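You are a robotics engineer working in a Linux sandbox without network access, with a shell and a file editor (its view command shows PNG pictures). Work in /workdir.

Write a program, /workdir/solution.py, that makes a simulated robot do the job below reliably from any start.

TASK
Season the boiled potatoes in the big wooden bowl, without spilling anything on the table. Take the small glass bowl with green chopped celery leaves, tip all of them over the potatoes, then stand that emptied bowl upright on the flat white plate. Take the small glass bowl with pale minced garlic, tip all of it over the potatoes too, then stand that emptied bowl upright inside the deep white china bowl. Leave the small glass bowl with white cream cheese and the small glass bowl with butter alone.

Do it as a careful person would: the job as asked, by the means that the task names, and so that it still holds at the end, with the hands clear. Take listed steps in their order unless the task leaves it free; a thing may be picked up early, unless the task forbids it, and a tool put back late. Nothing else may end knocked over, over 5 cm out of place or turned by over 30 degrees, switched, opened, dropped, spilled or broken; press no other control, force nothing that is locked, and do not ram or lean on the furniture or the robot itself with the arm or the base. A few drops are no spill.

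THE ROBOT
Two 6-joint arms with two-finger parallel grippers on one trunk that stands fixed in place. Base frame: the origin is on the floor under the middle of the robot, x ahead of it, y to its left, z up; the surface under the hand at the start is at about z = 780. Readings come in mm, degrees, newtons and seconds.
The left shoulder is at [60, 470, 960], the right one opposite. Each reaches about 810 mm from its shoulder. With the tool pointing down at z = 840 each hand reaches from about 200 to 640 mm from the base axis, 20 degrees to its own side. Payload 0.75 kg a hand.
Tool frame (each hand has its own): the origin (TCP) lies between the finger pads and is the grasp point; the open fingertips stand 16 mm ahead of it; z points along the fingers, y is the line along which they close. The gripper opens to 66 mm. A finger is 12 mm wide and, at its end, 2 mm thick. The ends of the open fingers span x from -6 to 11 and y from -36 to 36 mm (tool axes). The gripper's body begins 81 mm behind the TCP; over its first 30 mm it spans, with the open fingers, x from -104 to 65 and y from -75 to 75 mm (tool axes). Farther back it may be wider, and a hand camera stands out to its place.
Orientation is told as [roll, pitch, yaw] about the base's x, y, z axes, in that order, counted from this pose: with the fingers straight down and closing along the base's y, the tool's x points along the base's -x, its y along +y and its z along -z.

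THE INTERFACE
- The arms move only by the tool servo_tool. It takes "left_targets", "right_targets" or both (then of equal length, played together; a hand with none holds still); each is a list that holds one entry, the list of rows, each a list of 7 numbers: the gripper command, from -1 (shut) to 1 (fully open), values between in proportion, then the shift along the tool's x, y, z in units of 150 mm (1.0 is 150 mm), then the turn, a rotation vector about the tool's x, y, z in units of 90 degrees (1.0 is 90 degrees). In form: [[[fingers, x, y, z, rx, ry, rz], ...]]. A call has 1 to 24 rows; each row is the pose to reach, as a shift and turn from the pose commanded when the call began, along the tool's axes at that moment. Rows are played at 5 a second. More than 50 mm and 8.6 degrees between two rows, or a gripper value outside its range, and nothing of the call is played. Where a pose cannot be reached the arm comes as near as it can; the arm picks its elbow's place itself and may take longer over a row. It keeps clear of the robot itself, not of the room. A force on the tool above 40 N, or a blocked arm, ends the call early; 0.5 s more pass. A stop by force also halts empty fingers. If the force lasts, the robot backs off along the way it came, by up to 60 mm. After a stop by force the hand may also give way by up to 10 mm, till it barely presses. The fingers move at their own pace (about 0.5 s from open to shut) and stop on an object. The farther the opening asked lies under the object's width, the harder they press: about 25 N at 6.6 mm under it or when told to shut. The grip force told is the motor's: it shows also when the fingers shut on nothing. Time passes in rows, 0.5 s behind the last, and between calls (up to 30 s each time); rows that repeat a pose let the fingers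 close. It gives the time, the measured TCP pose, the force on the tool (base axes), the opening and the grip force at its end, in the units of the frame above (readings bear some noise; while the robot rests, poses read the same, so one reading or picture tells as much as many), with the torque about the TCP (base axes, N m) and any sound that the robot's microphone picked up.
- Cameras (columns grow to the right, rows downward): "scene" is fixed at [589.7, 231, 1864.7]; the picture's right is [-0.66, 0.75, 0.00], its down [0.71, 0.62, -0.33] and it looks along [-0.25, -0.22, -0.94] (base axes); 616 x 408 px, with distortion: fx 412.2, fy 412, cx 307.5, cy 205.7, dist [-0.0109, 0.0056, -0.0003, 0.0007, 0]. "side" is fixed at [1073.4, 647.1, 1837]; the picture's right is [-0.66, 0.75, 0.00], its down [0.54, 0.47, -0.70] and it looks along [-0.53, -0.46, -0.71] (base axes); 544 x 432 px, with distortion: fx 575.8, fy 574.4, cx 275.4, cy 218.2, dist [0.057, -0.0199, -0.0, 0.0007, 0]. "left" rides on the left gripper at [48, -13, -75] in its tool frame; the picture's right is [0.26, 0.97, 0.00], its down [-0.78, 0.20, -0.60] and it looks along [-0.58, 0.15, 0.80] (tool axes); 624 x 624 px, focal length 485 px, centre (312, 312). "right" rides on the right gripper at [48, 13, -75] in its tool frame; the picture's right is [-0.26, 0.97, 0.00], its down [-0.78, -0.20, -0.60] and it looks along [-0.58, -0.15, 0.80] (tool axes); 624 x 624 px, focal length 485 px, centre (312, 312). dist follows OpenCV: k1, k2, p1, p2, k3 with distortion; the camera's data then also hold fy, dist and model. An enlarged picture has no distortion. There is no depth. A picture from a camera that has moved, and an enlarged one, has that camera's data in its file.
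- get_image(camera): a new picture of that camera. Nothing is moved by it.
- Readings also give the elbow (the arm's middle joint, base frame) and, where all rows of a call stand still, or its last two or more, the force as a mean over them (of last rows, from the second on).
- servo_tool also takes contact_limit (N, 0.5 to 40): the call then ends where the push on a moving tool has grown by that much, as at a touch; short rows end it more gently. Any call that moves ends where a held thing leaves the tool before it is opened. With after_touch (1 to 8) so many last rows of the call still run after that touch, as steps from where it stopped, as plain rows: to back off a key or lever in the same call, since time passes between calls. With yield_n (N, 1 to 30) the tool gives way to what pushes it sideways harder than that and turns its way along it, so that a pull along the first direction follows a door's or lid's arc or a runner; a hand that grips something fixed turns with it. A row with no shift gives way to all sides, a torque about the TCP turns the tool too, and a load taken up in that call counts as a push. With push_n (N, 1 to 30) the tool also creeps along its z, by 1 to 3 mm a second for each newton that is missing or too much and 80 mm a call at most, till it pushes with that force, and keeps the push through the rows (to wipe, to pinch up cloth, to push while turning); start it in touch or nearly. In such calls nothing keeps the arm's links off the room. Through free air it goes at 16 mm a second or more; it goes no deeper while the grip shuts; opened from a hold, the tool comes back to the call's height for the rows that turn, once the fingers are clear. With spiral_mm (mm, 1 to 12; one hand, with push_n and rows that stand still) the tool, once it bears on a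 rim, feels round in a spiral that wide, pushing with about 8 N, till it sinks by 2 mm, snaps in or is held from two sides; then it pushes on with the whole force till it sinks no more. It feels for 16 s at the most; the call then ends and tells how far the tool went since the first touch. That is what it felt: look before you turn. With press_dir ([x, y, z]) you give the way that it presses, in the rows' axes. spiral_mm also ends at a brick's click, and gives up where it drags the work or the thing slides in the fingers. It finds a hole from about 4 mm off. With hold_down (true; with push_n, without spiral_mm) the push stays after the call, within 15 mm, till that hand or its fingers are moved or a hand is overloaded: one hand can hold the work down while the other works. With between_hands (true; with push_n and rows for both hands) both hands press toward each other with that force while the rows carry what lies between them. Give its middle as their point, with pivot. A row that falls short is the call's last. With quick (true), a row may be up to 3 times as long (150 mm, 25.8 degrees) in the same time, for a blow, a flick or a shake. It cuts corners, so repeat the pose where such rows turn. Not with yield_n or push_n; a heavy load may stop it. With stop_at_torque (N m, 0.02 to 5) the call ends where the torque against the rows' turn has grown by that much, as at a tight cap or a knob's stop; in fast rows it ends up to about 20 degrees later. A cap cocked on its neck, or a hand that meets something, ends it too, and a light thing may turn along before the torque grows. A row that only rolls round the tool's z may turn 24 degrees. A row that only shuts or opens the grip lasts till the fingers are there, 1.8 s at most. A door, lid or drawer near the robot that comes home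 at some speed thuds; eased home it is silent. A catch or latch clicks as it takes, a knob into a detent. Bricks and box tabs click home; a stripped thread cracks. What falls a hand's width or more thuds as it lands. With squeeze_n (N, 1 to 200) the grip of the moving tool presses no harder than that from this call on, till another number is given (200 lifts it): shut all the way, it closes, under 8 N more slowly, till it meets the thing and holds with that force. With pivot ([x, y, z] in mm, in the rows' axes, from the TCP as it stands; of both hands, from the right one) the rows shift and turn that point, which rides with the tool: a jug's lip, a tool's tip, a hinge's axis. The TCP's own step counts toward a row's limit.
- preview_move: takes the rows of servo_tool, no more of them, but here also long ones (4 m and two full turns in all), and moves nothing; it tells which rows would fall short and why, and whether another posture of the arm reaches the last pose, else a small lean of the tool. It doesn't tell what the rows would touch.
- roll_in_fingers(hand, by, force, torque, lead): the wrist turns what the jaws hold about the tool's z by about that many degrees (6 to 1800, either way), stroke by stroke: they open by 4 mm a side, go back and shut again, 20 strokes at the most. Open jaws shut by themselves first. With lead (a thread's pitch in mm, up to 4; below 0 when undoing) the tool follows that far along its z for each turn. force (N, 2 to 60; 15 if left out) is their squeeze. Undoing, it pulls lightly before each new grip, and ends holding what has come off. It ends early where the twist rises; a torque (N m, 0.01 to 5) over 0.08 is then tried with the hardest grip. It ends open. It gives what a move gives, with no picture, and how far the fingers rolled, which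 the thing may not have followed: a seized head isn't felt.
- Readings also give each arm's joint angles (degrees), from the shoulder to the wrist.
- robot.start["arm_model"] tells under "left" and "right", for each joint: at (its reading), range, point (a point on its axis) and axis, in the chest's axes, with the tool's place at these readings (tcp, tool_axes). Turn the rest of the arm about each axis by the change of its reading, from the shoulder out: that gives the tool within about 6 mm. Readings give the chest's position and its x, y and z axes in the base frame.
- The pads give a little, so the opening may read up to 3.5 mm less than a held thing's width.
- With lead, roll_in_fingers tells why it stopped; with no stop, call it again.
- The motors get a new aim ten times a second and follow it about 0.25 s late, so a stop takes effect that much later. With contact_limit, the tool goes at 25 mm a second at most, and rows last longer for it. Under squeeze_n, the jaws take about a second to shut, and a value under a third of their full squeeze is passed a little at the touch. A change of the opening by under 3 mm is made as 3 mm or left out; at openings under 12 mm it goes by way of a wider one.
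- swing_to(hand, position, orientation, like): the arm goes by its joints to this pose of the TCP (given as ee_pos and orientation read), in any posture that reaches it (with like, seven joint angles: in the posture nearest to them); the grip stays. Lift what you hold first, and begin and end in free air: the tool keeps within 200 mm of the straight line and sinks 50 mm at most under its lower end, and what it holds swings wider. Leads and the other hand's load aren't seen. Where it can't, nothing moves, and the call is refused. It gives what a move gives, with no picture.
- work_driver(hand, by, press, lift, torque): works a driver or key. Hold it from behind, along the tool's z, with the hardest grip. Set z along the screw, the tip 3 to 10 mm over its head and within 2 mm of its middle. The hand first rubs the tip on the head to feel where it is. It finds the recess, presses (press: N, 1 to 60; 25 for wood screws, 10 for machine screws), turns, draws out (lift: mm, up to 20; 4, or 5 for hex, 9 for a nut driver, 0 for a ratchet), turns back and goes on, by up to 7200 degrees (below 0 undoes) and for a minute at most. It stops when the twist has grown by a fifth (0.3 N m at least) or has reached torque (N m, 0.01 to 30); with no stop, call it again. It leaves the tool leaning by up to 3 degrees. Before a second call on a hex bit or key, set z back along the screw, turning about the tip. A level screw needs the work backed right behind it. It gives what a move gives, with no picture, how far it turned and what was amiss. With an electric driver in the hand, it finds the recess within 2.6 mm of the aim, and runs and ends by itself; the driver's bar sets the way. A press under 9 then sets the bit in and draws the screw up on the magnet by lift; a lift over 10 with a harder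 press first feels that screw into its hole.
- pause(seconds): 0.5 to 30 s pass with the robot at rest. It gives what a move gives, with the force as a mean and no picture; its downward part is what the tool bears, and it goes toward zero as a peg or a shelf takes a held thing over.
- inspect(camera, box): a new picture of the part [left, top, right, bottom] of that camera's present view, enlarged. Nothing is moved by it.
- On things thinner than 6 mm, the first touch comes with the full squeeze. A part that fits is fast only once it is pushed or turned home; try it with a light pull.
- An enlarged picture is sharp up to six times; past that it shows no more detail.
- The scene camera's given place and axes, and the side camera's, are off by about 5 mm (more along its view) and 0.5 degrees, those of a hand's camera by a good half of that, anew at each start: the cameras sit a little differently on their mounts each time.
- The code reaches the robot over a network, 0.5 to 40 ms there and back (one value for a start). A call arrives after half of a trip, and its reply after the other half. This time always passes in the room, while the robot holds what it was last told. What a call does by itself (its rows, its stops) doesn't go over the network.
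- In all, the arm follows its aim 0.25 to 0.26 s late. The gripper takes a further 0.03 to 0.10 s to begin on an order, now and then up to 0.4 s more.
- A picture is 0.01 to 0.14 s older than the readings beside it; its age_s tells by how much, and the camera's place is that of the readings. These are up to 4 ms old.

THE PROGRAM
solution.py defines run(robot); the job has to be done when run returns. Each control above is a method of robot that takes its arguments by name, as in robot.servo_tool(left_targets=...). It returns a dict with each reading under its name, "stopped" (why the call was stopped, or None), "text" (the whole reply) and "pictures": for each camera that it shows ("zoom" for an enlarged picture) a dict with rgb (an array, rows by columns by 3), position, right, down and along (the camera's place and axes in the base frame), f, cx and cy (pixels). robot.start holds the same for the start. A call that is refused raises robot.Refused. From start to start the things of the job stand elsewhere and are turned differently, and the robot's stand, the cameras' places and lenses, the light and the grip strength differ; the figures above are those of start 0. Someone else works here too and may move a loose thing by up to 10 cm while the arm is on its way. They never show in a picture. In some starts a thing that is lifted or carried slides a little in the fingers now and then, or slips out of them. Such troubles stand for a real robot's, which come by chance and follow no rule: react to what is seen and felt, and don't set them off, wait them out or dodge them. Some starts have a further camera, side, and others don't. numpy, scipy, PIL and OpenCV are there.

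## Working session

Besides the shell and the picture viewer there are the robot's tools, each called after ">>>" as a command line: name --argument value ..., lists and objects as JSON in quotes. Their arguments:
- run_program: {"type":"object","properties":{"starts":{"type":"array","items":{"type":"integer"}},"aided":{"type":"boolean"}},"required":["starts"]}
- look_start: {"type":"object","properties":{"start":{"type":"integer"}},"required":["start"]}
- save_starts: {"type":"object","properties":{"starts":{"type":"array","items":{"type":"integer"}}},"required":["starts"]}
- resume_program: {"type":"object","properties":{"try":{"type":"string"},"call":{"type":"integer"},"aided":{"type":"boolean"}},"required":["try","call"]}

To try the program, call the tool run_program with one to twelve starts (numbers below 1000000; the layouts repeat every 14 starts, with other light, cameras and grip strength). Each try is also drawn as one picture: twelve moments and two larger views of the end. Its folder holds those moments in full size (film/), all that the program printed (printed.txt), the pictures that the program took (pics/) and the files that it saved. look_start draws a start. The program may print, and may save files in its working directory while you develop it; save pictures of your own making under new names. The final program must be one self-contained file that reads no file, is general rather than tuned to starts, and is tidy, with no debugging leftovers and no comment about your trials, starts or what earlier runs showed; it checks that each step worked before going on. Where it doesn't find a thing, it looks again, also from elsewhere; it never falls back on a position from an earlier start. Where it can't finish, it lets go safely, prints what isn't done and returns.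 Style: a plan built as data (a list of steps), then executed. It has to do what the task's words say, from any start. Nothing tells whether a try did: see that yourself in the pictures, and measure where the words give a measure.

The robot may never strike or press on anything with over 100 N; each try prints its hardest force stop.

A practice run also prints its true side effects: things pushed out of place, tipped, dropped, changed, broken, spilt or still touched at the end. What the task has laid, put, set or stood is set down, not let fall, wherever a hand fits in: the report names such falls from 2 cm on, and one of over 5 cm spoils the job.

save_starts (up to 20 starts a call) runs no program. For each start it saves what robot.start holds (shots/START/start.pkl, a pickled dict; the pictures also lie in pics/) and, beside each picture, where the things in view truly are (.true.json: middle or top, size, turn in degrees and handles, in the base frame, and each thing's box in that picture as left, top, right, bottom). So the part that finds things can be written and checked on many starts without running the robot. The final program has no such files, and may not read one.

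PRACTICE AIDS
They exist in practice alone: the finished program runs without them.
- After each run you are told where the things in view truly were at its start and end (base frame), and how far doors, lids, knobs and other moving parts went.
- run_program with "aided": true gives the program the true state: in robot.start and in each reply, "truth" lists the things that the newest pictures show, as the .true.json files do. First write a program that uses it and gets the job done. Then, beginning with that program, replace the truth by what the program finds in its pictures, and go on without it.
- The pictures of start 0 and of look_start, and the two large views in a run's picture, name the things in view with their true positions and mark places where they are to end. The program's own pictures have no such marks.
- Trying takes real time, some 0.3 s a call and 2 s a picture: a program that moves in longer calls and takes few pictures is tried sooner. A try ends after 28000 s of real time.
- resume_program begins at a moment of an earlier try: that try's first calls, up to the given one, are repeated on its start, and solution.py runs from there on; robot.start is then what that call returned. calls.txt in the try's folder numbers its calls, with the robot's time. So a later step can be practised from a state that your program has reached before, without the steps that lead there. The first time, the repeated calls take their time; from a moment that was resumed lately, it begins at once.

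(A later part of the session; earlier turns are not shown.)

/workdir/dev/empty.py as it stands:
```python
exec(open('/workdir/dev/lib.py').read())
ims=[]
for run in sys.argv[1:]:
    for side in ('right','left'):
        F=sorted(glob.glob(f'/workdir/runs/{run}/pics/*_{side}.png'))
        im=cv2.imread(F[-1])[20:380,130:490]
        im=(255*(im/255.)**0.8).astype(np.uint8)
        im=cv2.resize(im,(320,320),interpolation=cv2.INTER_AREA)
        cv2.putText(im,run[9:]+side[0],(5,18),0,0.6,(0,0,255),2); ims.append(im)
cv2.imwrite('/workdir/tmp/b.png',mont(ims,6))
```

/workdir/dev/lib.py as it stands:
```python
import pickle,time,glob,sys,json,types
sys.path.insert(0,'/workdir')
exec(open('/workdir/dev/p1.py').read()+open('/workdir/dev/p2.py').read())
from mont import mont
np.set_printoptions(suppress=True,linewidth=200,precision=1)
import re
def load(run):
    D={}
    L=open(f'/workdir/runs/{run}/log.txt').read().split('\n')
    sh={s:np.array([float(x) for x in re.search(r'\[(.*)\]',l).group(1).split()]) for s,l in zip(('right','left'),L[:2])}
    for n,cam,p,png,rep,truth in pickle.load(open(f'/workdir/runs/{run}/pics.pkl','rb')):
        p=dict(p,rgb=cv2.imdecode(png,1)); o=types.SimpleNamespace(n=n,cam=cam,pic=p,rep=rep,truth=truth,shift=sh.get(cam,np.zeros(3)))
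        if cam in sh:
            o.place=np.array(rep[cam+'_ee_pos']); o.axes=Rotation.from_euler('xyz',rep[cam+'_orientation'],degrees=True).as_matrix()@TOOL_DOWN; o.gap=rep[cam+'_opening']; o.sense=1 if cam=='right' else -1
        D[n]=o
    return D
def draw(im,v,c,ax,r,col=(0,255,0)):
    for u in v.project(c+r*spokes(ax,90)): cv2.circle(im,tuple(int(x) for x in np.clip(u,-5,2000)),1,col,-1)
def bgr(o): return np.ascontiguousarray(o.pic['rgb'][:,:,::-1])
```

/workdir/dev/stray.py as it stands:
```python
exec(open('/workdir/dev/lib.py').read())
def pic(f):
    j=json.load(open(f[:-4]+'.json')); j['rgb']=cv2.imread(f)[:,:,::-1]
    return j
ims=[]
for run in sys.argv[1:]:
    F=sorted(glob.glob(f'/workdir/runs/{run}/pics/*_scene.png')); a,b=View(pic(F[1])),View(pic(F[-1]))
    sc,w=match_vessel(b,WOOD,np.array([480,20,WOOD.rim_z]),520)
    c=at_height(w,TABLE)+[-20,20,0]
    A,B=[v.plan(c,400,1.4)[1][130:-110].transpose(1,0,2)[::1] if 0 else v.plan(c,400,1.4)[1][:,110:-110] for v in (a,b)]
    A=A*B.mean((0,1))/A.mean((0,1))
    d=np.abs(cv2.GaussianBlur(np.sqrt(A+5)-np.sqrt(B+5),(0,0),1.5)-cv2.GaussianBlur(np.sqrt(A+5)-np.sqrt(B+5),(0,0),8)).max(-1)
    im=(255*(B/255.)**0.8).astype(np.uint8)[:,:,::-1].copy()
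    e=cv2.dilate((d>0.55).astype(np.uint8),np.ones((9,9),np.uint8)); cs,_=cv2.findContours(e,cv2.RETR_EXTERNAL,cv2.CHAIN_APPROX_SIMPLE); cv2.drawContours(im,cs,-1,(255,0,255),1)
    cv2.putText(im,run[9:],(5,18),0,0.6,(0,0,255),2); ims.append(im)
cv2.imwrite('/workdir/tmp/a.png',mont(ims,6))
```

View /workdir/tmp/b.png

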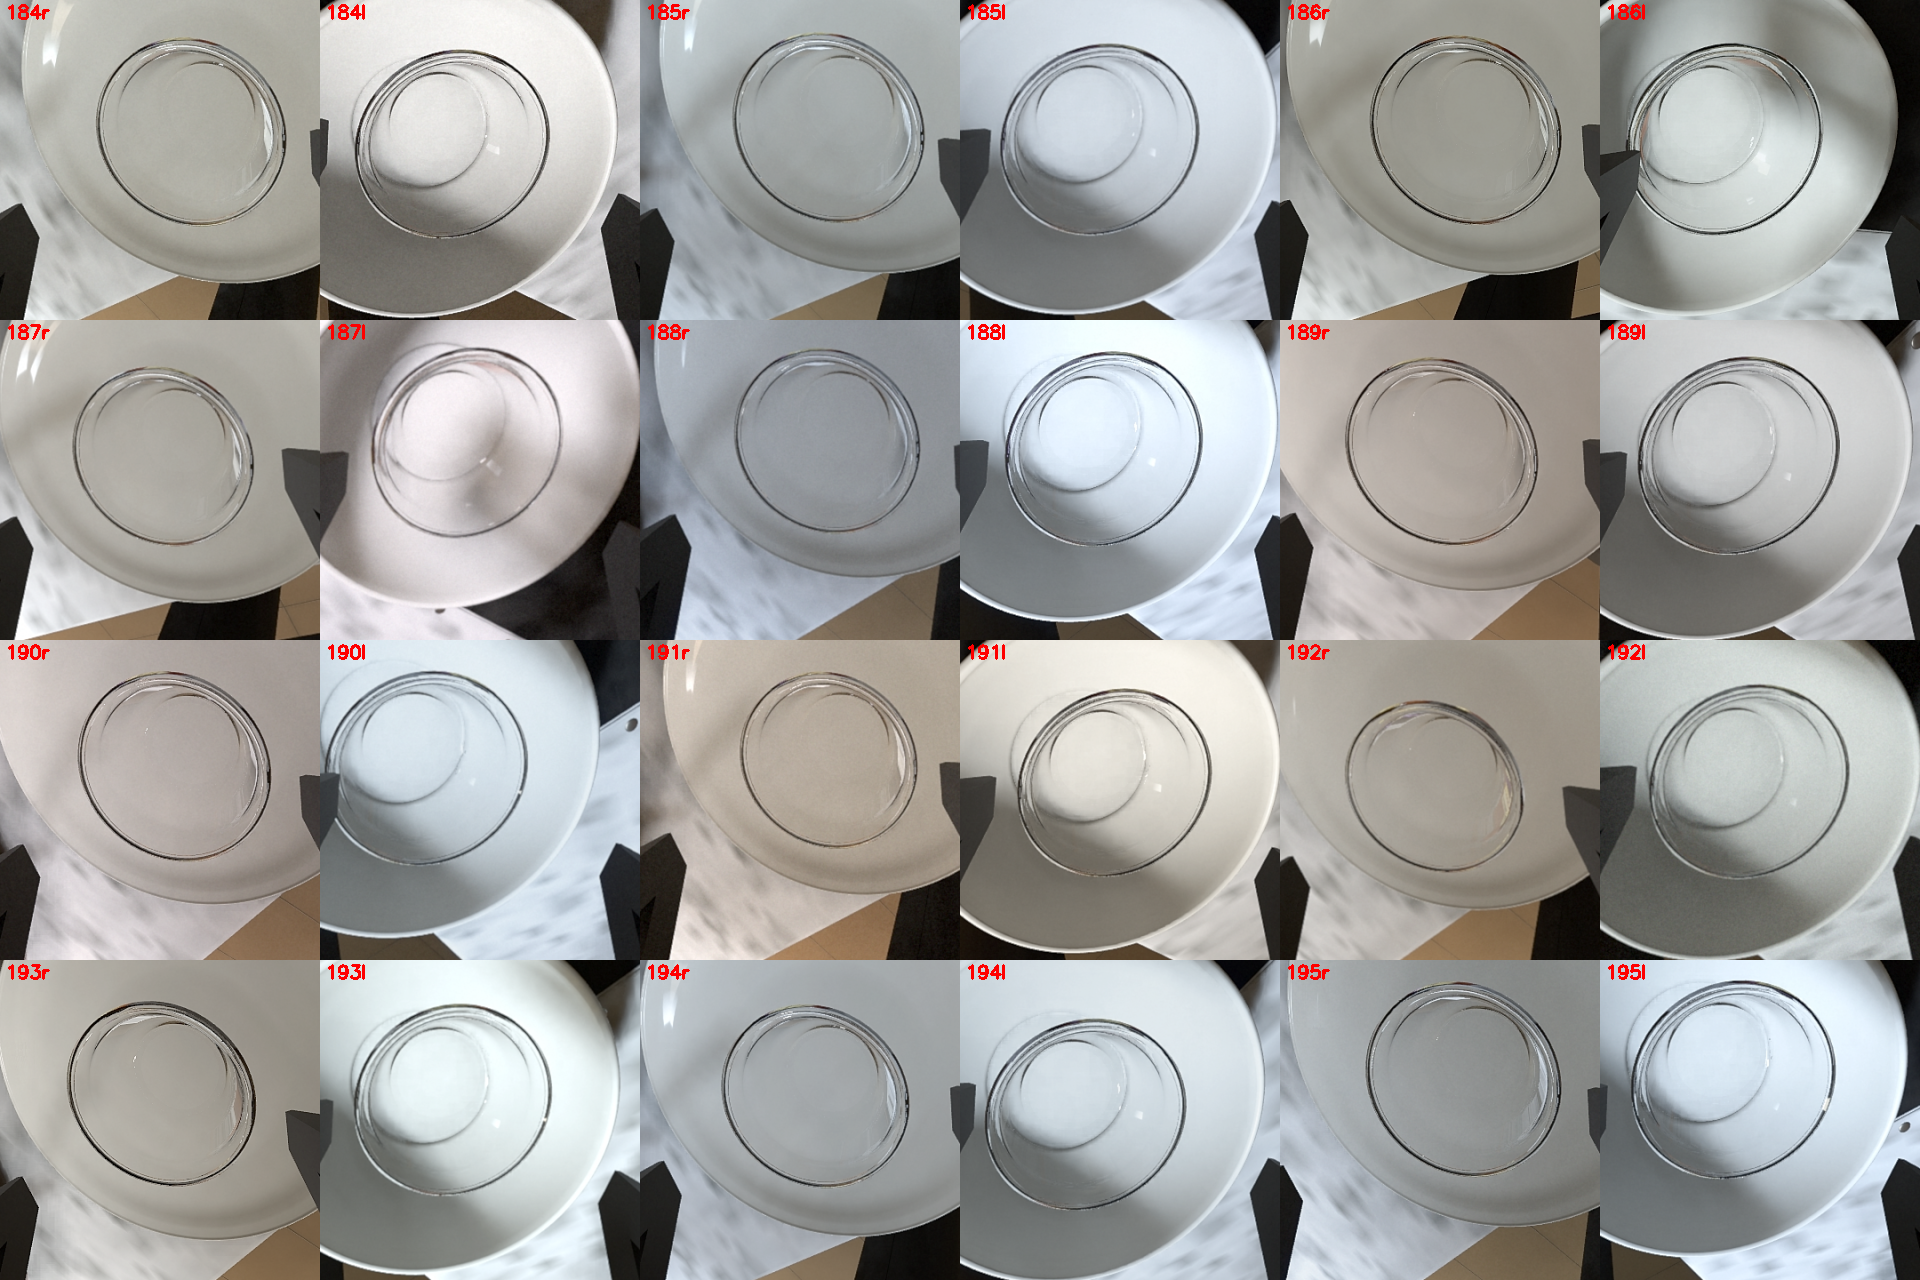

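View /workdir/tmp/a.png

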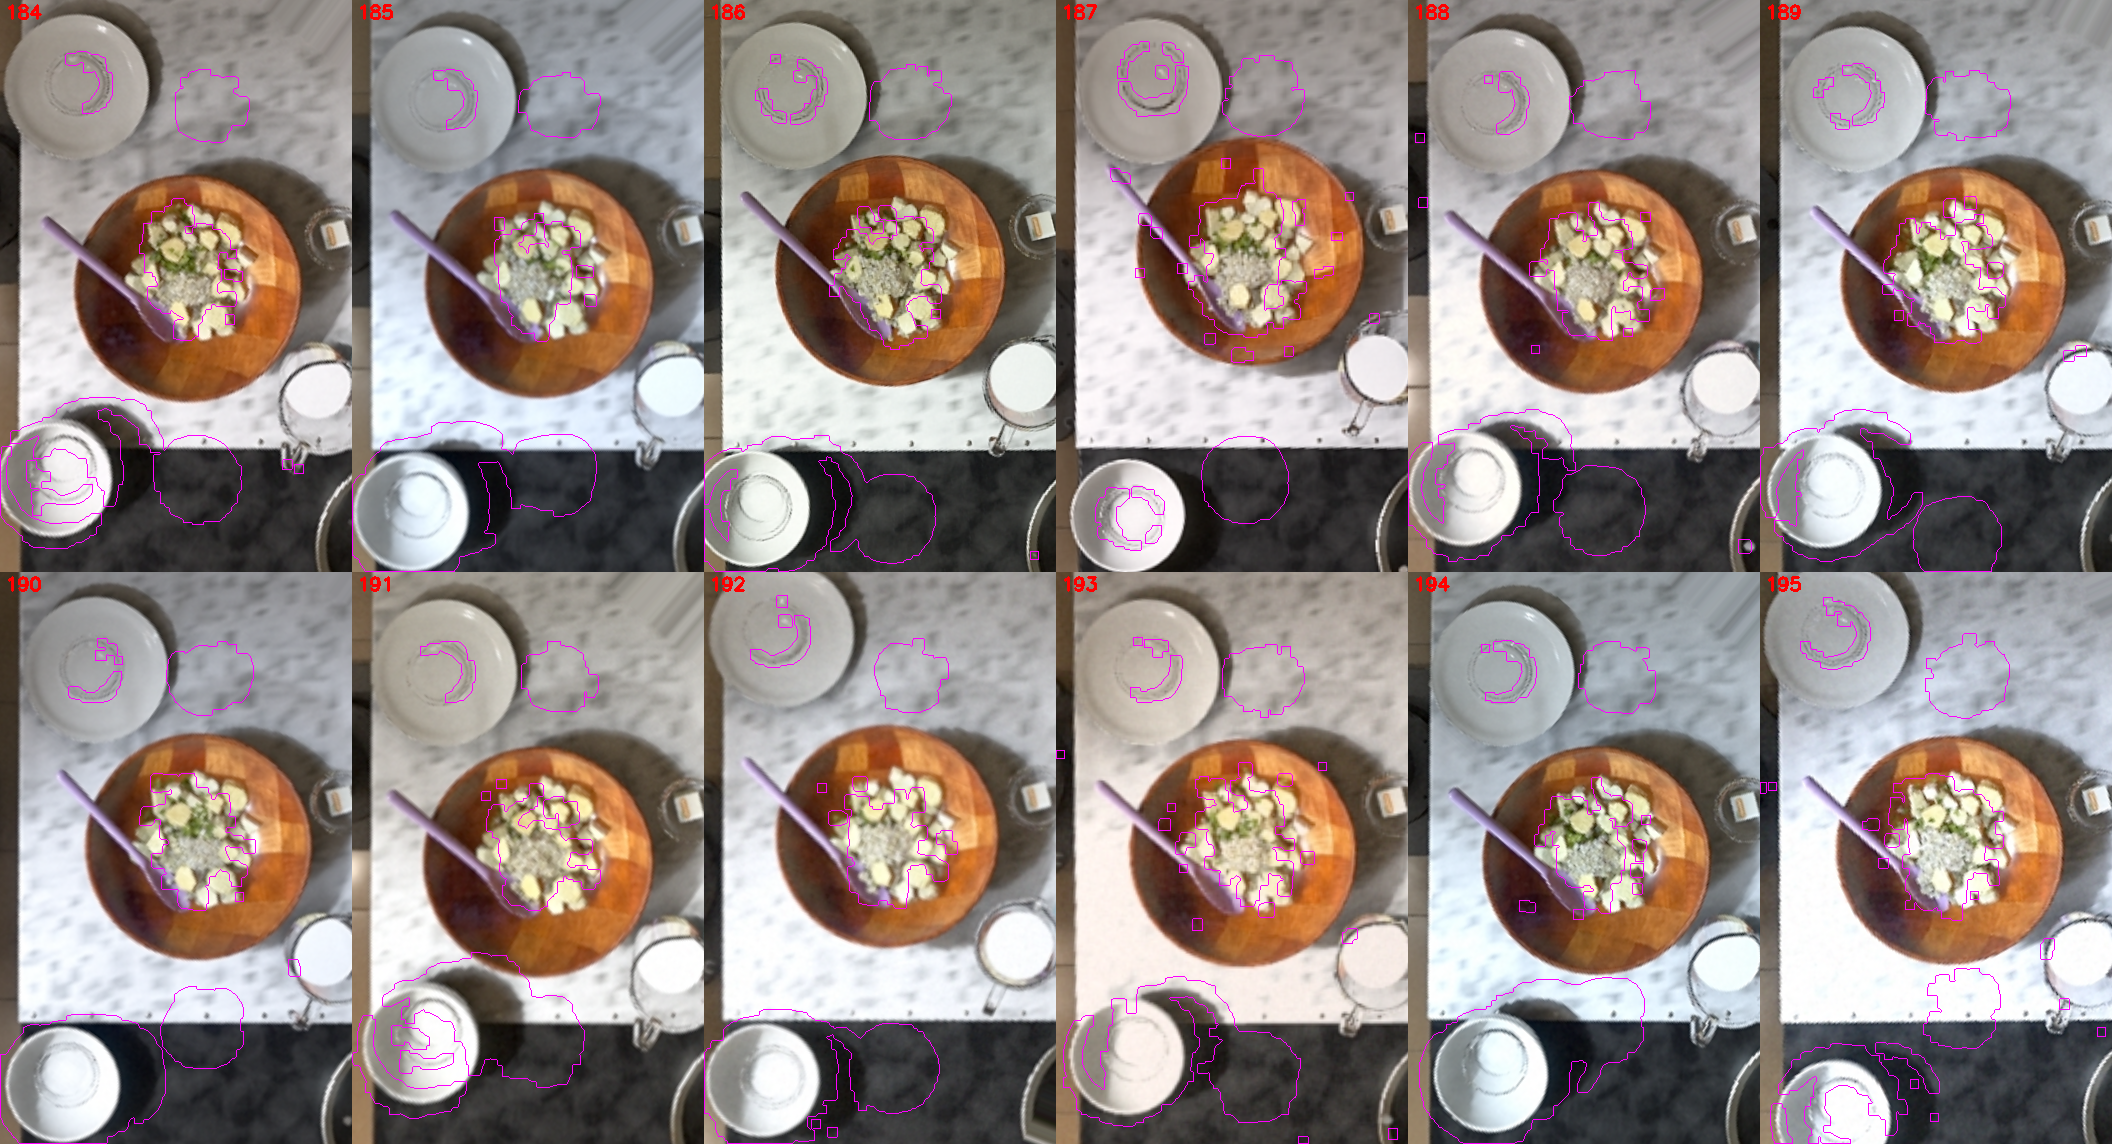

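View /workdir/tmp/c.png

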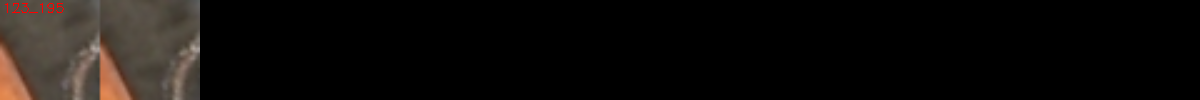

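>>> run_program --starts '[196,197,198,199,200,201,202,203,204,205,206,207]'

```text
start 196: the program ran to its end; ended at 182 s after 123 calls; force stops 0; side effects: none; picture: runs/124_start196/film.png
truly, at the start (base frame, mm): small glass bowl middle [550.0, -230.0, 801.0], turned -90.0 degrees; wooden bowl middle [530.0, 0.0, 822.0], turned -90.0 degrees; side plate middle [388.0, -296.0, 790.0], turned 93.0 degrees; small glass bowl middle [541.0, 316.0, 801.0], turned -7.0 degrees; serving dish middle [371.0, 265.0, 814.0], turned 61.0 degrees; serving spoon middle [434.0, -4.0, 845.0], turned -134.0 degrees; potato piece middle [457.0, 11.0, 798.0], turned -89.0 degrees; potato piece middle [481.0, -3.0, 815.0], turned -97.0 degrees; potato piece middle [520.0, 45.0, 814.0], turned -86.0 degrees; potato piece middle [487.0, -60.0, 800.0], turned -90.0 degrees; potato piece middle [472.0, -20.0, 798.0], turned -93.0 degrees; potato piece middle [504.0, -75.0, 801.0], turned -92.0 degrees; potato piece middle [509.0, -40.0, 814.0], turned -89.0 degrees; potato piece middle [502.0, 24.0, 797.0], turned -91.0 degrees; potato piece middle [513.0, 0.0, 811.0], turned -85.0 degrees; potato piece middle [494.0, -38.0, 794.0], turned -98.0 degrees
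truly, at the end (base frame, mm): small glass bowl middle [386.0, -288.0, 807.0], turned -64.0 degrees; wooden bowl middle [530.0, 0.0, 822.0], turned -90.0 degrees; side plate middle [388.0, -296.0, 790.0], turned 93.0 degrees; small glass bowl middle [377.0, 265.0, 809.0], turned -37.0 degrees; serving dish middle [369.0, 270.0, 814.0], turned 65.0 degrees; teaspoon middle [620.0, 700.0, 787.0], turned -78.0 degrees; dish cloth middle [601.0, -701.0, 769.0], its own corners [[434.0, -573.0, 769.0], [471.0, -858.0, 769.0], [759.0, -825.0, 769.0], [721.0, -540.0, 770.0]], 100% lying open
truly, parts that move: kitchen scale tare button slides from 0 (shut) to 2 (open) mm: -0 at the start, -0 to -0 on the way, -0 at the end
Both bowls are emptied over the potatoes and stand in their places.

start 197: the program ran to its end; ended at 175 s after 121 calls; force stops 0; side effects: none; picture: runs/124_start197/film.png
truly, at the start (base frame, mm): small glass bowl middle [500.0, -230.0, 801.0], turned -90.0 degrees; wooden bowl middle [480.0, 0.0, 822.0], turned -90.0 degrees; side plate middle [345.0, -240.0, 790.0], turned -90.0 degrees; small glass bowl middle [490.0, 230.0, 801.0], turned -90.0 degrees; serving dish middle [330.0, 312.0, 814.0], turned -25.0 degrees; serving spoon middle [384.0, -4.0, 845.0], turned -134.0 degrees; potato piece middle [431.0, -2.0, 815.0], turned -97.0 degrees; potato piece middle [437.0, -59.0, 800.0], turned -90.0 degrees; potato piece middle [407.0, 11.0, 798.0], turned -89.0 degrees; potato piece middle [423.0, -19.0, 798.0], turned -93.0 degrees; potato piece middle [459.0, -40.0, 814.0], turned -89.0 degrees; potato piece middle [454.0, -75.0, 801.0], turned -92.0 degrees; potato piece middle [444.0, -38.0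, 794.0], turned -98.0 degrees; potato piece middle [481.0, -61.0, 814.0], turned -83.0 degrees; potato piece middle [463.0, 0.0, 811.0], turned -85.0 degrees; potato piece middle [421.0, 25.0, 795.0], turned -89.0 degrees
truly, at the end (base frame, mm): small glass bowl middle [344.0, -235.0, 807.0], turned -56.0 degrees; wooden bowl middle [480.0, 0.0, 822.0], turned -90.0 degrees; side plate middle [345.0, -240.0, 790.0], turned -90.0 degrees; small glass bowl middle [319.0, 314.0, 809.0], turned -23.0 degrees; serving dish middle [314.0, 314.0, 814.0], turned -28.0 degrees; teaspoon middle [570.0, 700.0, 787.0], turned -78.0 degrees; dish cloth middle [551.0, -701.0, 769.0], its own corners [[384.0, -573.0, 769.0], [421.0, -857.0, 769.0], [709.0, -825.0, 769.0], [671.0, -540.0, 770.0]], 100% lying open; kitchen scale tare button middle [679.0, 635.0, 799.0], slid to -0.0 (shut 0.0, open 2.0)
truly, parts that move: kitchen scale tare button slides from 0 (shut) to 2 (open) mm: -0 at the start, -0 to -0 on the way, -0 at the end; salt spout flap turns from 0 (shut) to 55 (open) degrees: -0 at the start, -0 to -0 on the way, -0 at the end
Both bowls are emptied over the potatoes and stand in their places.

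start 198: the program ran to its end; ended at 177 s after 122 calls; force stops 0; side effects: none; picture: runs/124_start198/film.png
truly, at the start (base frame, mm): small glass bowl middle [550.0, -230.0, 801.0], turned -90.0 degrees; wooden bowl middle [530.0, 0.0, 822.0], turned -90.0 degrees; side plate middle [372.0, -261.0, 790.0], turned -90.0 degrees; small glass bowl middle [543.0, 277.0, 801.0], turned -84.0 degrees; serving dish middle [358.0, 255.0, 814.0], turned 161.0 degrees; serving spoon middle [434.0, -4.0, 845.0], turned -134.0 degrees; potato piece middle [457.0, 11.0, 798.0], turned -89.0 degrees; potato piece middle [471.0, 25.0, 795.0], turned -89.0 degrees; potato piece middle [481.0, -3.0, 815.0], turned -97.0 degrees; potato piece middle [520.0, 45.0, 814.0], turned -86.0 degrees; potato piece middle [472.0, -20.0, 798.0], turned -93.0 degrees; potato piece middle [502.0, 24.0, 797.0], turned -91.0 degrees; potato piece middle [513.0, 0.0, 811.0], turned -85.0 degrees; dish cloth middle [601.0, -701.0, 769.0], its own corners [[434.0, -573.0, 769.0], [471.0, -858.0, 769.0], [759.0, -825.0, 769.0], [721.0, -540.0, 770.0]], 100% lying open; potato piece middle [509.0, -40.0, 814.0], turned -89.0 degrees; potato piece middle [498.0, -22.0, 794.0], turned -89.0 degrees
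truly, at the end (base frame, mm): small glass bowl middle [377.0, -263.0, 807.0], turned -59.0 degrees; wooden bowl middle [530.0, 0.0, 822.0], turned -90.0 degrees; side plate middle [372.0, -261.0, 790.0], turned -90.0 degrees; small glass bowl middle [363.0, 253.0, 809.0], turned -121.0 degrees; serving dish middle [356.0, 258.0, 814.0], turned 162.0 degrees; teaspoon middle [620.0, 700.0, 787.0], turned -78.0 degrees; dish cloth middle [601.0, -701.0, 769.0], its own corners [[434.0, -573.0, 769.0], [471.0, -858.0, 769.0], [759.0, -825.0, 769.0], [721.0, -540.0, 770.0]], 100% lying open
truly, parts that move: kitchen scale tare button slides from 0 (shut) to 2 (open) mm: -0 at the start, -0 to -0 on the way, -0 at the end
Both bowls are emptied over the potatoes and stand in their places.

start 199: the program ran to its end; ended at 176 s after 122 calls; force stops 0; side effects: none; picture: runs/124_start199/film.png
truly, at the start (base frame, mm): small glass bowl middle [550.0, -230.0, 801.0], turned -90.0 degrees; wooden bowl middle [530.0, 0.0, 822.0], turned -90.0 degrees; side plate middle [395.0, -240.0, 790.0], turned -90.0 degrees; small glass bowl middle [545.0, 264.0, 801.0], turned 3.0 degrees; serving dish middle [366.0, 296.0, 814.0], turned -111.0 degrees; serving spoon middle [434.0, -4.0, 845.0], turned -134.0 degrees; potato piece middle [457.0, 11.0, 798.0], turned -89.0 degrees; potato piece middle [481.0, -3.0, 815.0], turned -97.0 degrees; potato piece middle [471.0, 25.0, 795.0], turned -89.0 degrees; potato piece middle [472.0, -20.0, 798.0], turned -93.0 degrees; potato piece middle [520.0, 45.0, 814.0], turned -86.0 degrees; potato piece middle [502.0, 24.0, 797.0], turned -91.0 degrees; potato piece middle [513.0, 0.0,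 811.0], turned -85.0 degrees; potato piece middle [509.0, -40.0, 814.0], turned -89.0 degrees; potato piece middle [534.0, 22.0, 809.0], turned -97.0 degrees; dish cloth middle [601.0, -701.0, 769.0], its own corners [[434.0, -573.0, 769.0], [471.0, -858.0, 769.0], [759.0, -825.0, 769.0], [721.0, -540.0, 770.0]], 100% lying open
truly, at the end (base frame, mm): small glass bowl middle [399.0, -241.0, 807.0], turned -66.0 degrees; wooden bowl middle [530.0, 0.0, 822.0], turned -90.0 degrees; side plate middle [395.0, -240.0, 790.0], turned -90.0 degrees; small glass bowl middle [370.0, 303.0, 809.0], turned -1.0 degrees; serving dish middle [363.0, 304.0, 814.0], turned -108.0 degrees; dish cloth middle [601.0, -701.0, 769.0], its own corners [[434.0, -573.0, 769.0], [471.0, -858.0, 769.0], [759.0, -825.0, 769.0], [721.0, -540.0, 770.0]], 100% lying open
truly, parts that move: salt spout flap turns from 0 (shut) to 55 (open) degrees: -0 at the start, -0 to -0 on the way, -0 at the end
Both bowls are emptied over the potatoes and stand in their places.

start 200: the program ran to its end; ended at 179 s after 120 calls; force stops 0; side effects: none; picture: runs/124_start200/film.png
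truly, at the start (base frame, mm): small glass bowl middle [500.0, -230.0, 801.0], turned -90.0 degrees; wooden bowl middle [480.0, 0.0, 822.0], turned -90.0 degrees; side plate middle [345.0, -240.0, 790.0], turned -90.0 degrees; small glass bowl middle [477.0, 334.0, 801.0], turned -55.0 degrees; serving dish middle [307.0, 306.0, 814.0], turned 73.0 degrees; serving spoon middle [384.0, -4.0, 845.0], turned -134.0 degrees; potato piece middle [431.0, -3.0, 815.0], turned -97.0 degrees; potato piece middle [437.0, -60.0, 800.0], turned -90.0 degrees; potato piece middle [459.0, -40.0, 814.0], turned -89.0 degrees; potato piece middle [422.0, -20.0, 798.0], turned -93.0 degrees; potato piece middle [407.0, 11.0, 798.0], turned -89.0 degrees; potato piece middle [454.0, -75.0, 801.0], turned -92.0 degrees; potato piece middle [481.0, -61.0, 814.0], turned -83.0 degrees; potato piece middle [444.0, -38.0, 794.0], turned -98.0 degrees; potato piece middle [463.0, 0.0, 811.0], turned -85.0 degrees; potato piece middle [432.0, 5.0, 796.0], turned -92.0 degrees
truly, at the end (base frame, mm): small glass bowl middle [348.0, -244.0, 807.0], turned -56.0 degrees; wooden bowl middle [480.0, 0.0, 822.0], turned -90.0 degrees; side plate middle [345.0, -240.0, 790.0], turned -90.0 degrees; small glass bowl middle [305.0, 303.0, 809.0], turned -8.0 degrees; serving dish middle [299.0, 303.0, 814.0], turned 69.0 degrees; teaspoon middle [570.0, 700.0, 787.0], turned -78.0 degrees; dish cloth middle [551.0, -701.0, 769.0], its own corners [[384.0, -573.0, 769.0], [421.0, -858.0, 769.0], [709.0, -825.0, 769.0], [671.0, -540.0, 770.0]], 100% lying open; kitchen scale tare button middle [679.0, 635.0, 799.0], slid to -0.0 (shut 0.0, open 2.0)
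truly, parts that move: kitchen scale tare button slides from 0 (shut) to 2 (open) mm: -0 at the start, -0 to -0 on the way, -0 at the end
Both bowls are emptied over the potatoes and stand in their places.

start 201: the program ran to its end; ended at 175 s after 119 calls; force stops 0; side effects: none; picture: runs/124_start201/film.png
truly, at the start (base frame, mm): small glass bowl middle [500.0, -180.0, 801.0], turned -90.0 degrees; wooden bowl middle [480.0, 50.0, 822.0], turned -90.0 degrees; side plate middle [345.0, -190.0, 790.0], turned -90.0 degrees; small glass bowl middle [478.0, 346.0, 801.0], turned 94.0 degrees; serving dish middle [319.0, 395.0, 814.0], turned -16.0 degrees; serving spoon middle [384.0, 46.0, 845.0], turned -134.0 degrees; potato piece middle [431.0, 48.0, 815.0], turned -97.0 degrees; potato piece middle [437.0, -9.0, 800.0], turned -90.0 degrees; potato piece middle [423.0, 31.0, 798.0], turned -93.0 degrees; potato piece middle [459.0, 10.0, 814.0], turned -89.0 degrees; potato piece middle [407.0, 61.0, 798.0], turned -89.0 degrees; potato piece middle [454.0, -25.0, 801.0], turned -92.0 degrees; potato piece middle [444.0, 12.0, 794.0], turned -98.0 degrees; potato piece middle [481.0, -11.0, 814.0], turned -83.0 degrees; potato piece middle [432.0, 55.0, 796.0], turned -92.0 degrees; potato piece middle [463.0, 50.0, 811.0], turned -85.0 degrees
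truly, at the end (base frame, mm): small glass bowl middle [353.0, -197.0, 807.0], turned -54.0 degrees; wooden bowl middle [480.0, 50.0, 822.0], turned -90.0 degrees; side plate middle [345.0, -190.0, 790.0], turned -90.0 degrees; small glass bowl middle [317.0, 398.0, 809.0], turned 86.0 degrees; serving dish middle [314.0, 394.0, 814.0], turned -15.0 degrees; dish cloth middle [551.0, -651.0, 769.0], its own corners [[384.0, -523.0, 769.0], [421.0, -807.0, 769.0], [709.0, -775.0, 769.0], [671.0, -490.0, 770.0]], 100% lying open
Both bowls are emptied over the potatoes and stand in their places.

start 202: the program ran to its end; ended at 180 s after 121 calls; force stops 0; side effects: none; picture: runs/124_start202/film.png
truly, at the start (base frame, mm): small glass bowl middle [550.0, -180.0, 801.0], turned -90.0 degrees; wooden bowl middle [530.0, 50.0, 822.0], turned -90.0 degrees; side plate middle [395.0, -190.0, 790.0], turned -90.0 degrees; small glass bowl middle [534.0, 372.0, 801.0], turned -26.0 degrees; serving dish middle [361.0, 325.0, 814.0], turned -64.0 degrees; serving spoon middle [434.0, 46.0, 845.0], turned -134.0 degrees; potato piece middle [457.0, 61.0, 798.0], turned -89.0 degrees; potato piece middle [481.0, 48.0, 815.0], turned -97.0 degrees; potato piece middle [471.0, 75.0, 795.0], turned -89.0 degrees; potato piece middle [520.0, 95.0, 814.0], turned -86.0 degrees; potato piece middle [473.0, 31.0, 798.0], turned -93.0 degrees; potato piece middle [502.0, 74.0, 797.0], turned -91.0 degrees; potato piece middle [487.0, -9.0, 800.0], turned -90.0 degrees; potato piece middle [513.0, 50.0, 811.0], turned -85.0 degrees; potato piece middle [504.0, -25.0, 801.0], turned -92.0 degrees; potato piece middle [509.0, 10.0, 814.0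], turned -89.0 degrees
truly, at the end (base frame, mm): small glass bowl middle [396.0, -190.0, 807.0], turned -66.0 degrees; wooden bowl middle [530.0, 50.0, 822.0], turned -90.0 degrees; side plate middle [395.0, -190.0, 790.0], turned -90.0 degrees; small glass bowl middle [357.0, 326.0, 809.0], turned -65.0 degrees; serving dish middle [355.0, 330.0, 814.0], turned -63.0 degrees; dish cloth middle [601.0, -651.0, 769.0], its own corners [[434.0, -523.0, 769.0], [471.0, -807.0, 769.0], [759.0, -775.0, 769.0], [721.0, -490.0, 770.0]], 100% lying open
truly, parts that move: salt spout flap turns from 0 (shut) to 55 (open) degrees: -0 at the start, -0 to -0 on the way, -0 at the end
Both bowls are emptied over the potatoes and stand in their places.

start 203: the program ran to its end; ended at 172 s after 124 calls; force stops 0; side effects: none; picture: runs/124_start203/film.png
truly, at the start (base frame, mm): small glass bowl middle [600.0, -230.0, 801.0], turned -90.0 degrees; wooden bowl middle [580.0, 0.0, 822.0], turned -90.0 degrees; side plate middle [445.0, -240.0, 790.0], turned -90.0 degrees; small glass bowl middle [588.0, 363.0, 801.0], turned -141.0 degrees; serving dish middle [407.0, 279.0, 814.0], turned -162.0 degrees; serving spoon middle [484.0, -4.0, 845.0], turned -134.0 degrees; potato piece middle [507.0, 11.0, 798.0], turned -89.0 degrees; potato piece middle [531.0, -2.0, 815.0], turned -97.0 degrees; potato piece middle [523.0, -19.0, 798.0], turned -93.0 degrees; potato piece middle [537.0, -59.0, 800.0], turned -90.0 degrees; potato piece middle [570.0, 45.0, 814.0], turned -86.0 degrees; potato piece middle [559.0, -40.0, 814.0], turned -89.0 degrees; potato piece middle [552.0, 24.0, 797.0], turned -91.0 degrees; potato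 piece middle [554.0, -75.0, 801.0], turned -92.0 degrees; potato piece middle [544.0, -38.0, 794.0], turned -98.0 degrees; potato piece middle [563.0, 0.0, 811.0], turned -85.0 degrees
truly, at the end (base frame, mm): small glass bowl middle [440.0, -244.0, 807.0], turned -82.0 degrees; wooden bowl middle [580.0, 0.0, 822.0], turned -90.0 degrees; side plate middle [445.0, -240.0, 790.0], turned -90.0 degrees; small glass bowl middle [416.0, 280.0, 809.0], turned -172.0 degrees; serving dish middle [408.0, 281.0, 814.0], turned -161.0 degrees; dish cloth middle [651.0, -701.0, 769.0], its own corners [[484.0, -573.0, 769.0], [521.0, -857.0, 769.0], [809.0, -825.0, 769.0], [771.0, -540.0, 770.0]], 100% lying open; teaspoon middle [670.0, 700.0, 787.0], turned -78.0 degrees
truly, parts that move: kitchen scale tare button slides from 0 (shut) to 2 (open) mm: -0 at the start, -0 to -0 on the way, -0 at the end
Both bowls are emptied over the potatoes and stand in their places.

start 204: the program ran to its end; ended at 179 s after 124 calls; force stops 0; side effects: none; picture: runs/124_start204/film.png
truly, at the start (base frame, mm): small glass bowl middle [600.0, -180.0, 801.0], turned -90.0 degrees; wooden bowl middle [580.0, 50.0, 822.0], turned -90.0 degrees; side plate middle [445.0, -190.0, 790.0], turned -90.0 degrees; small glass bowl middle [593.0, 293.0, 801.0], turned -13.0 degrees; serving dish middle [410.0, 364.0, 814.0], turned 73.0 degrees; serving spoon middle [484.0, 46.0, 845.0], turned -134.0 degrees; potato piece middle [537.0, -10.0, 800.0], turned -90.0 degrees; potato piece middle [507.0, 61.0, 798.0], turned -89.0 degrees; potato piece middle [523.0, 30.0, 798.0], turned -93.0 degrees; potato piece middle [531.0, 47.0, 815.0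], turned -97.0 degrees; potato piece middle [554.0, -25.0, 801.0], turned -92.0 degrees; potato piece middle [559.0, 10.0, 814.0], turned -89.0 degrees; potato piece middle [544.0, 12.0, 794.0], turned -98.0 degrees; potato piece middle [521.0, 75.0, 795.0], turned -89.0 degrees; potato piece middle [548.0, 28.0, 794.0], turned -89.0 degrees; potato piece middle [581.0, -11.0, 814.0], turned -83.0 degrees
truly, at the end (base frame, mm): small glass bowl middle [442.0, -190.0, 807.0], turned -80.0 degrees; wooden bowl middle [580.0, 50.0, 822.0], turned -90.0 degrees; side plate middle [445.0, -190.0, 790.0], turned -90.0 degrees; small glass bowl middle [407.0, 358.0, 809.0], turned -34.0 degrees; serving dish middle [403.0, 366.0, 814.0], turned 73.0 degrees; dish cloth middle [651.0, -651.0, 769.0], its own corners [[484.0, -523.0, 769.0], [521.0, -808.0, 769.0], [809.0, -775.0, 769.0], [771.0, -490.0, 770.0]], 100% lying open
Both bowls are emptied over the potatoes and stand in their places.

start 205: the program ran to its end; ended at 180 s after 123 calls; force stops 0; side effects: none; picture: runs/124_start205/film.png
truly, at the start (base frame, mm): small glass bowl middle [550.0, -230.0, 801.0], turned -90.0 degrees; wooden bowl middle [530.0, 0.0, 822.0], turned -90.0 degrees; side plate middle [395.0, -240.0, 790.0], turned -90.0 degrees; small glass bowl middle [530.0, 257.0, 801.0], turned 130.0 degrees; serving dish middle [380.0, 240.0, 814.0], turned -90.0 degrees; serving spoon middle [434.0, -4.0, 845.0], turned -134.0 degrees; potato piece middle [487.0, -59.0, 800.0], turned -90.0 degrees; potato piece middle [504.0, -75.0, 801.0], turned -92.0 degrees; potato piece middle [457.0, 11.0, 798.0], turned -89.0 degrees; potato piece middle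 [509.0, -40.0, 814.0], turned -89.0 degrees; potato piece middle [473.0, -19.0, 798.0], turned -93.0 degrees; potato piece middle [481.0, -2.0, 815.0], turned -97.0 degrees; potato piece middle [471.0, 25.0, 795.0], turned -89.0 degrees; potato piece middle [520.0, 45.0, 814.0], turned -86.0 degrees; potato piece middle [539.0, -93.0, 807.0], turned -90.0 degrees; potato piece middle [531.0, -61.0, 814.0], turned -83.0 degrees
truly, at the end (base frame, mm): small glass bowl middle [392.0, -241.0, 807.0], turned -63.0 degrees; wooden bowl middle [530.0, 0.0, 822.0], turned -90.0 degrees; side plate middle [395.0, -240.0, 790.0], turned -90.0 degrees; small glass bowl middle [383.0, 234.0, 809.0], turned 107.0 degrees; serving dish middle [379.0, 242.0, 814.0], turned -89.0 degrees; dish cloth middle [601.0, -701.0, 769.0], its own corners [[434.0, -573.0, 769.0], [471.0, -857.0, 769.0], [759.0, -825.0, 769.0], [721.0, -540.0, 770.0]], 100% lying open
truly, parts that move: salt spout flap turns from 0 (shut) to 55 (open) degrees: -0 at the start, -0 to -0 on the way, -0 at the end
Both bowls are emptied over the potatoes and stand in their places.

start 206: the program ran to its end; ended at 254 s after 179 calls; force stops 0; side effects: none; picture: runs/124_start206/film.png
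truly, at the start (base frame, mm): small glass bowl middle [600.0, -230.0, 801.0], turned -90.0 degrees; wooden bowl middle [580.0, 0.0, 822.0], turned -90.0 degrees; side plate middle [426.0, -287.0, 790.0], turned -102.0 degrees; small glass bowl middle [584.0, 313.0, 801.0], turned 74.0 degrees; serving dish middle [417.0, 321.0, 814.0], turned 1.0 degrees; serving spoon middle [484.0, -4.0, 845.0], turned -134.0 degrees; potato piece middle [507.0, 11.0, 798.0], turned -89.0 degrees; potato piece middle [521.0, 25.0, 795.0], turned -89.0 degrees; potato piece middle [531.0, -3.0, 815.0], turned -97.0 degrees; potato piece middle [522.0, -20.0, 798.0], turned -93.0 degrees; potato piece middle [532.0, 5.0, 796.0], turned -92.0 degrees; potato piece middle [570.0, 45.0, 814.0], turned -86.0 degrees; potato piece middle [552.0, 24.0, 797.0], turned -91.0 degrees; potato piece middle [563.0, 0.0, 811.0], turned -85.0 degrees
truly, at the end (base frame, mm): small glass bowl middle [424.0, -285.0, 807.0], turned -73.0 degrees; wooden bowl middle [580.0, 0.0, 822.0], turned -90.0 degrees; side plate middle [426.0, -287.0, 790.0], turned -102.0 degrees; small glass bowl middle [425.0, 325.0, 809.0], turned 74.0 degrees; serving dish middle [416.0, 326.0, 814.0], turned 5.0 degrees; teaspoon middle [670.0, 700.0, 787.0], turned -78.0 degrees; dish cloth middle [651.0, -701.0, 769.0], its own corners [[484.0, -573.0, 769.0], [521.0, -858.0, 769.0], [809.0, -825.0, 769.0], [771.0, -540.0, 770.0]], 100% lying open
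truly, parts that move: kitchen scale tare button slides from 0 (shut) to 2 (open) mm: -0 at the start, -0 to -0 on the way, -0 at the end
Trouble: something is left in the celery bowl.
Both bowls are emptied over the potatoes and stand in their places.

start 207: the program ran to its end; ended at 177 s after 127 calls; force stops 0; side effects: none; picture: runs/124_start207/film.png
truly, at the start (base frame, mm): small glass bowl middle [600.0, -180.0, 801.0], turned -90.0 degrees; wooden bowl middle [580.0, 50.0, 822.0], turned -90.0 degrees; side plate middle [445.0, -190.0, 790.0], turned -90.0 degrees; small glass bowl middle [590.0, 359.0, 801.0], turned -176.0 degrees; serving dish middle [428.0, 317.0, 814.0], turned -56.0 degrees; serving spoon middle [484.0, 46.0, 845.0], turned -134.0 degrees; potato piece middle [507.0, 61.0, 798.0], turned -89.0 degrees; potato piece middle [531.0, 48.0, 815.0], turned -97.0 degrees; potato piece middle [521.0, 75.0, 795.0], turned -89.0 degrees; potato piece middle [570.0, 95.0, 814.0], turned -86.0 degrees; potato piece middle [523.0, 31.0, 798.0], turned -93.0 degrees; potato piece middle [552.0, 74.0, 797.0], turned -91.0 degrees; potato piece middle [563.0, 50.0, 811.0], turned -85.0 degrees; dish cloth middle [651.0, -651.0, 769.0], its own corners [[484.0, -523.0, 769.0], [521.0, -807.0, 769.0], [809.0, -775.0, 769.0], [771.0, -490.0, 770.0]], 100% lying open; potato piece middle [559.0, 10.0, 814.0], turned -89.0 degrees; potato piece middle [584.0, 72.0, 809.0], turned -97.0 degrees
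truly, at the end (base frame, mm): small glass bowl middle [446.0, -196.0, 807.0], turned -78.0 degrees; wooden bowl middle [580.0, 50.0, 822.0], turned -90.0 degrees; side plate middle [445.0, -190.0, 790.0], turned -90.0 degrees; small glass bowl middle [429.0, 314.0, 809.0], turned 167.0 degrees; serving dish middle [423.0, 320.0, 814.0], turned -55.0 degrees; dish cloth middle [651.0, -651.0, 769.0], its own corners [[484.0, -523.0, 769.0], [521.0, -807.0, 769.0], [809.0, -775.0, 769.0], [771.0, -490.0, 770.0]], 100% lying open; teaspoon middle [670.0, 750.0, 787.0], turned -78.0 degrees
truly, parts that move: kitchen scale tare button slides from 0 (shut) to 2 (open) mm: -0 at the start, -0 to -0 on the way, -0 at the end
Both bowls are emptied over the potatoes and stand in their places.
```

```bash
cd /workdir && R=$(cd runs; ls -d 124_*) && python3 dev/empty.py $R && rm -f tmp/a.png && python3 dev/specks.py $R; [ -f tmp/a.png ] && cp tmp/a.png tmp/d.png; python3 dev/stray.py $R; python3 - <<'E'
import cv2,glob,numpy as np
F=sorted(glob.glob('runs/124_start206/pics/*_right.png')); print([f[-13:-10] for f in F])
ims=[]
for f in F[5:14]:
    im=cv2.imread(f)[0:480,100:580]; im=cv2.resize((255*(im/255.)**0.8).astype(np.uint8),(400,400),interpolation=cv2.INTER_AREA); cv2.putText(im,f[-13:-10],(5,18),0,0.6,(0,0,255),2); ims.append(im)
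cv2.imwrite('tmp/c.png',np.vstack([np.hstack(ims[i:i+3]) for i in (0,3,6)]))
E
```

```text
124_start196 []
124_start197 []
124_start198 []
124_start199 []
124_start200 []
124_start201 []
124_start202 []
124_start203 []
124_start204 []
124_start205 []
124_start206 []
124_start207 []
['000', '011', '018', '021', '031', '044', '045', '048', '051', '053', '055', '068', '078', '085', '088', '096', '108', '109', '112', '115', '117', '119', '131']
```

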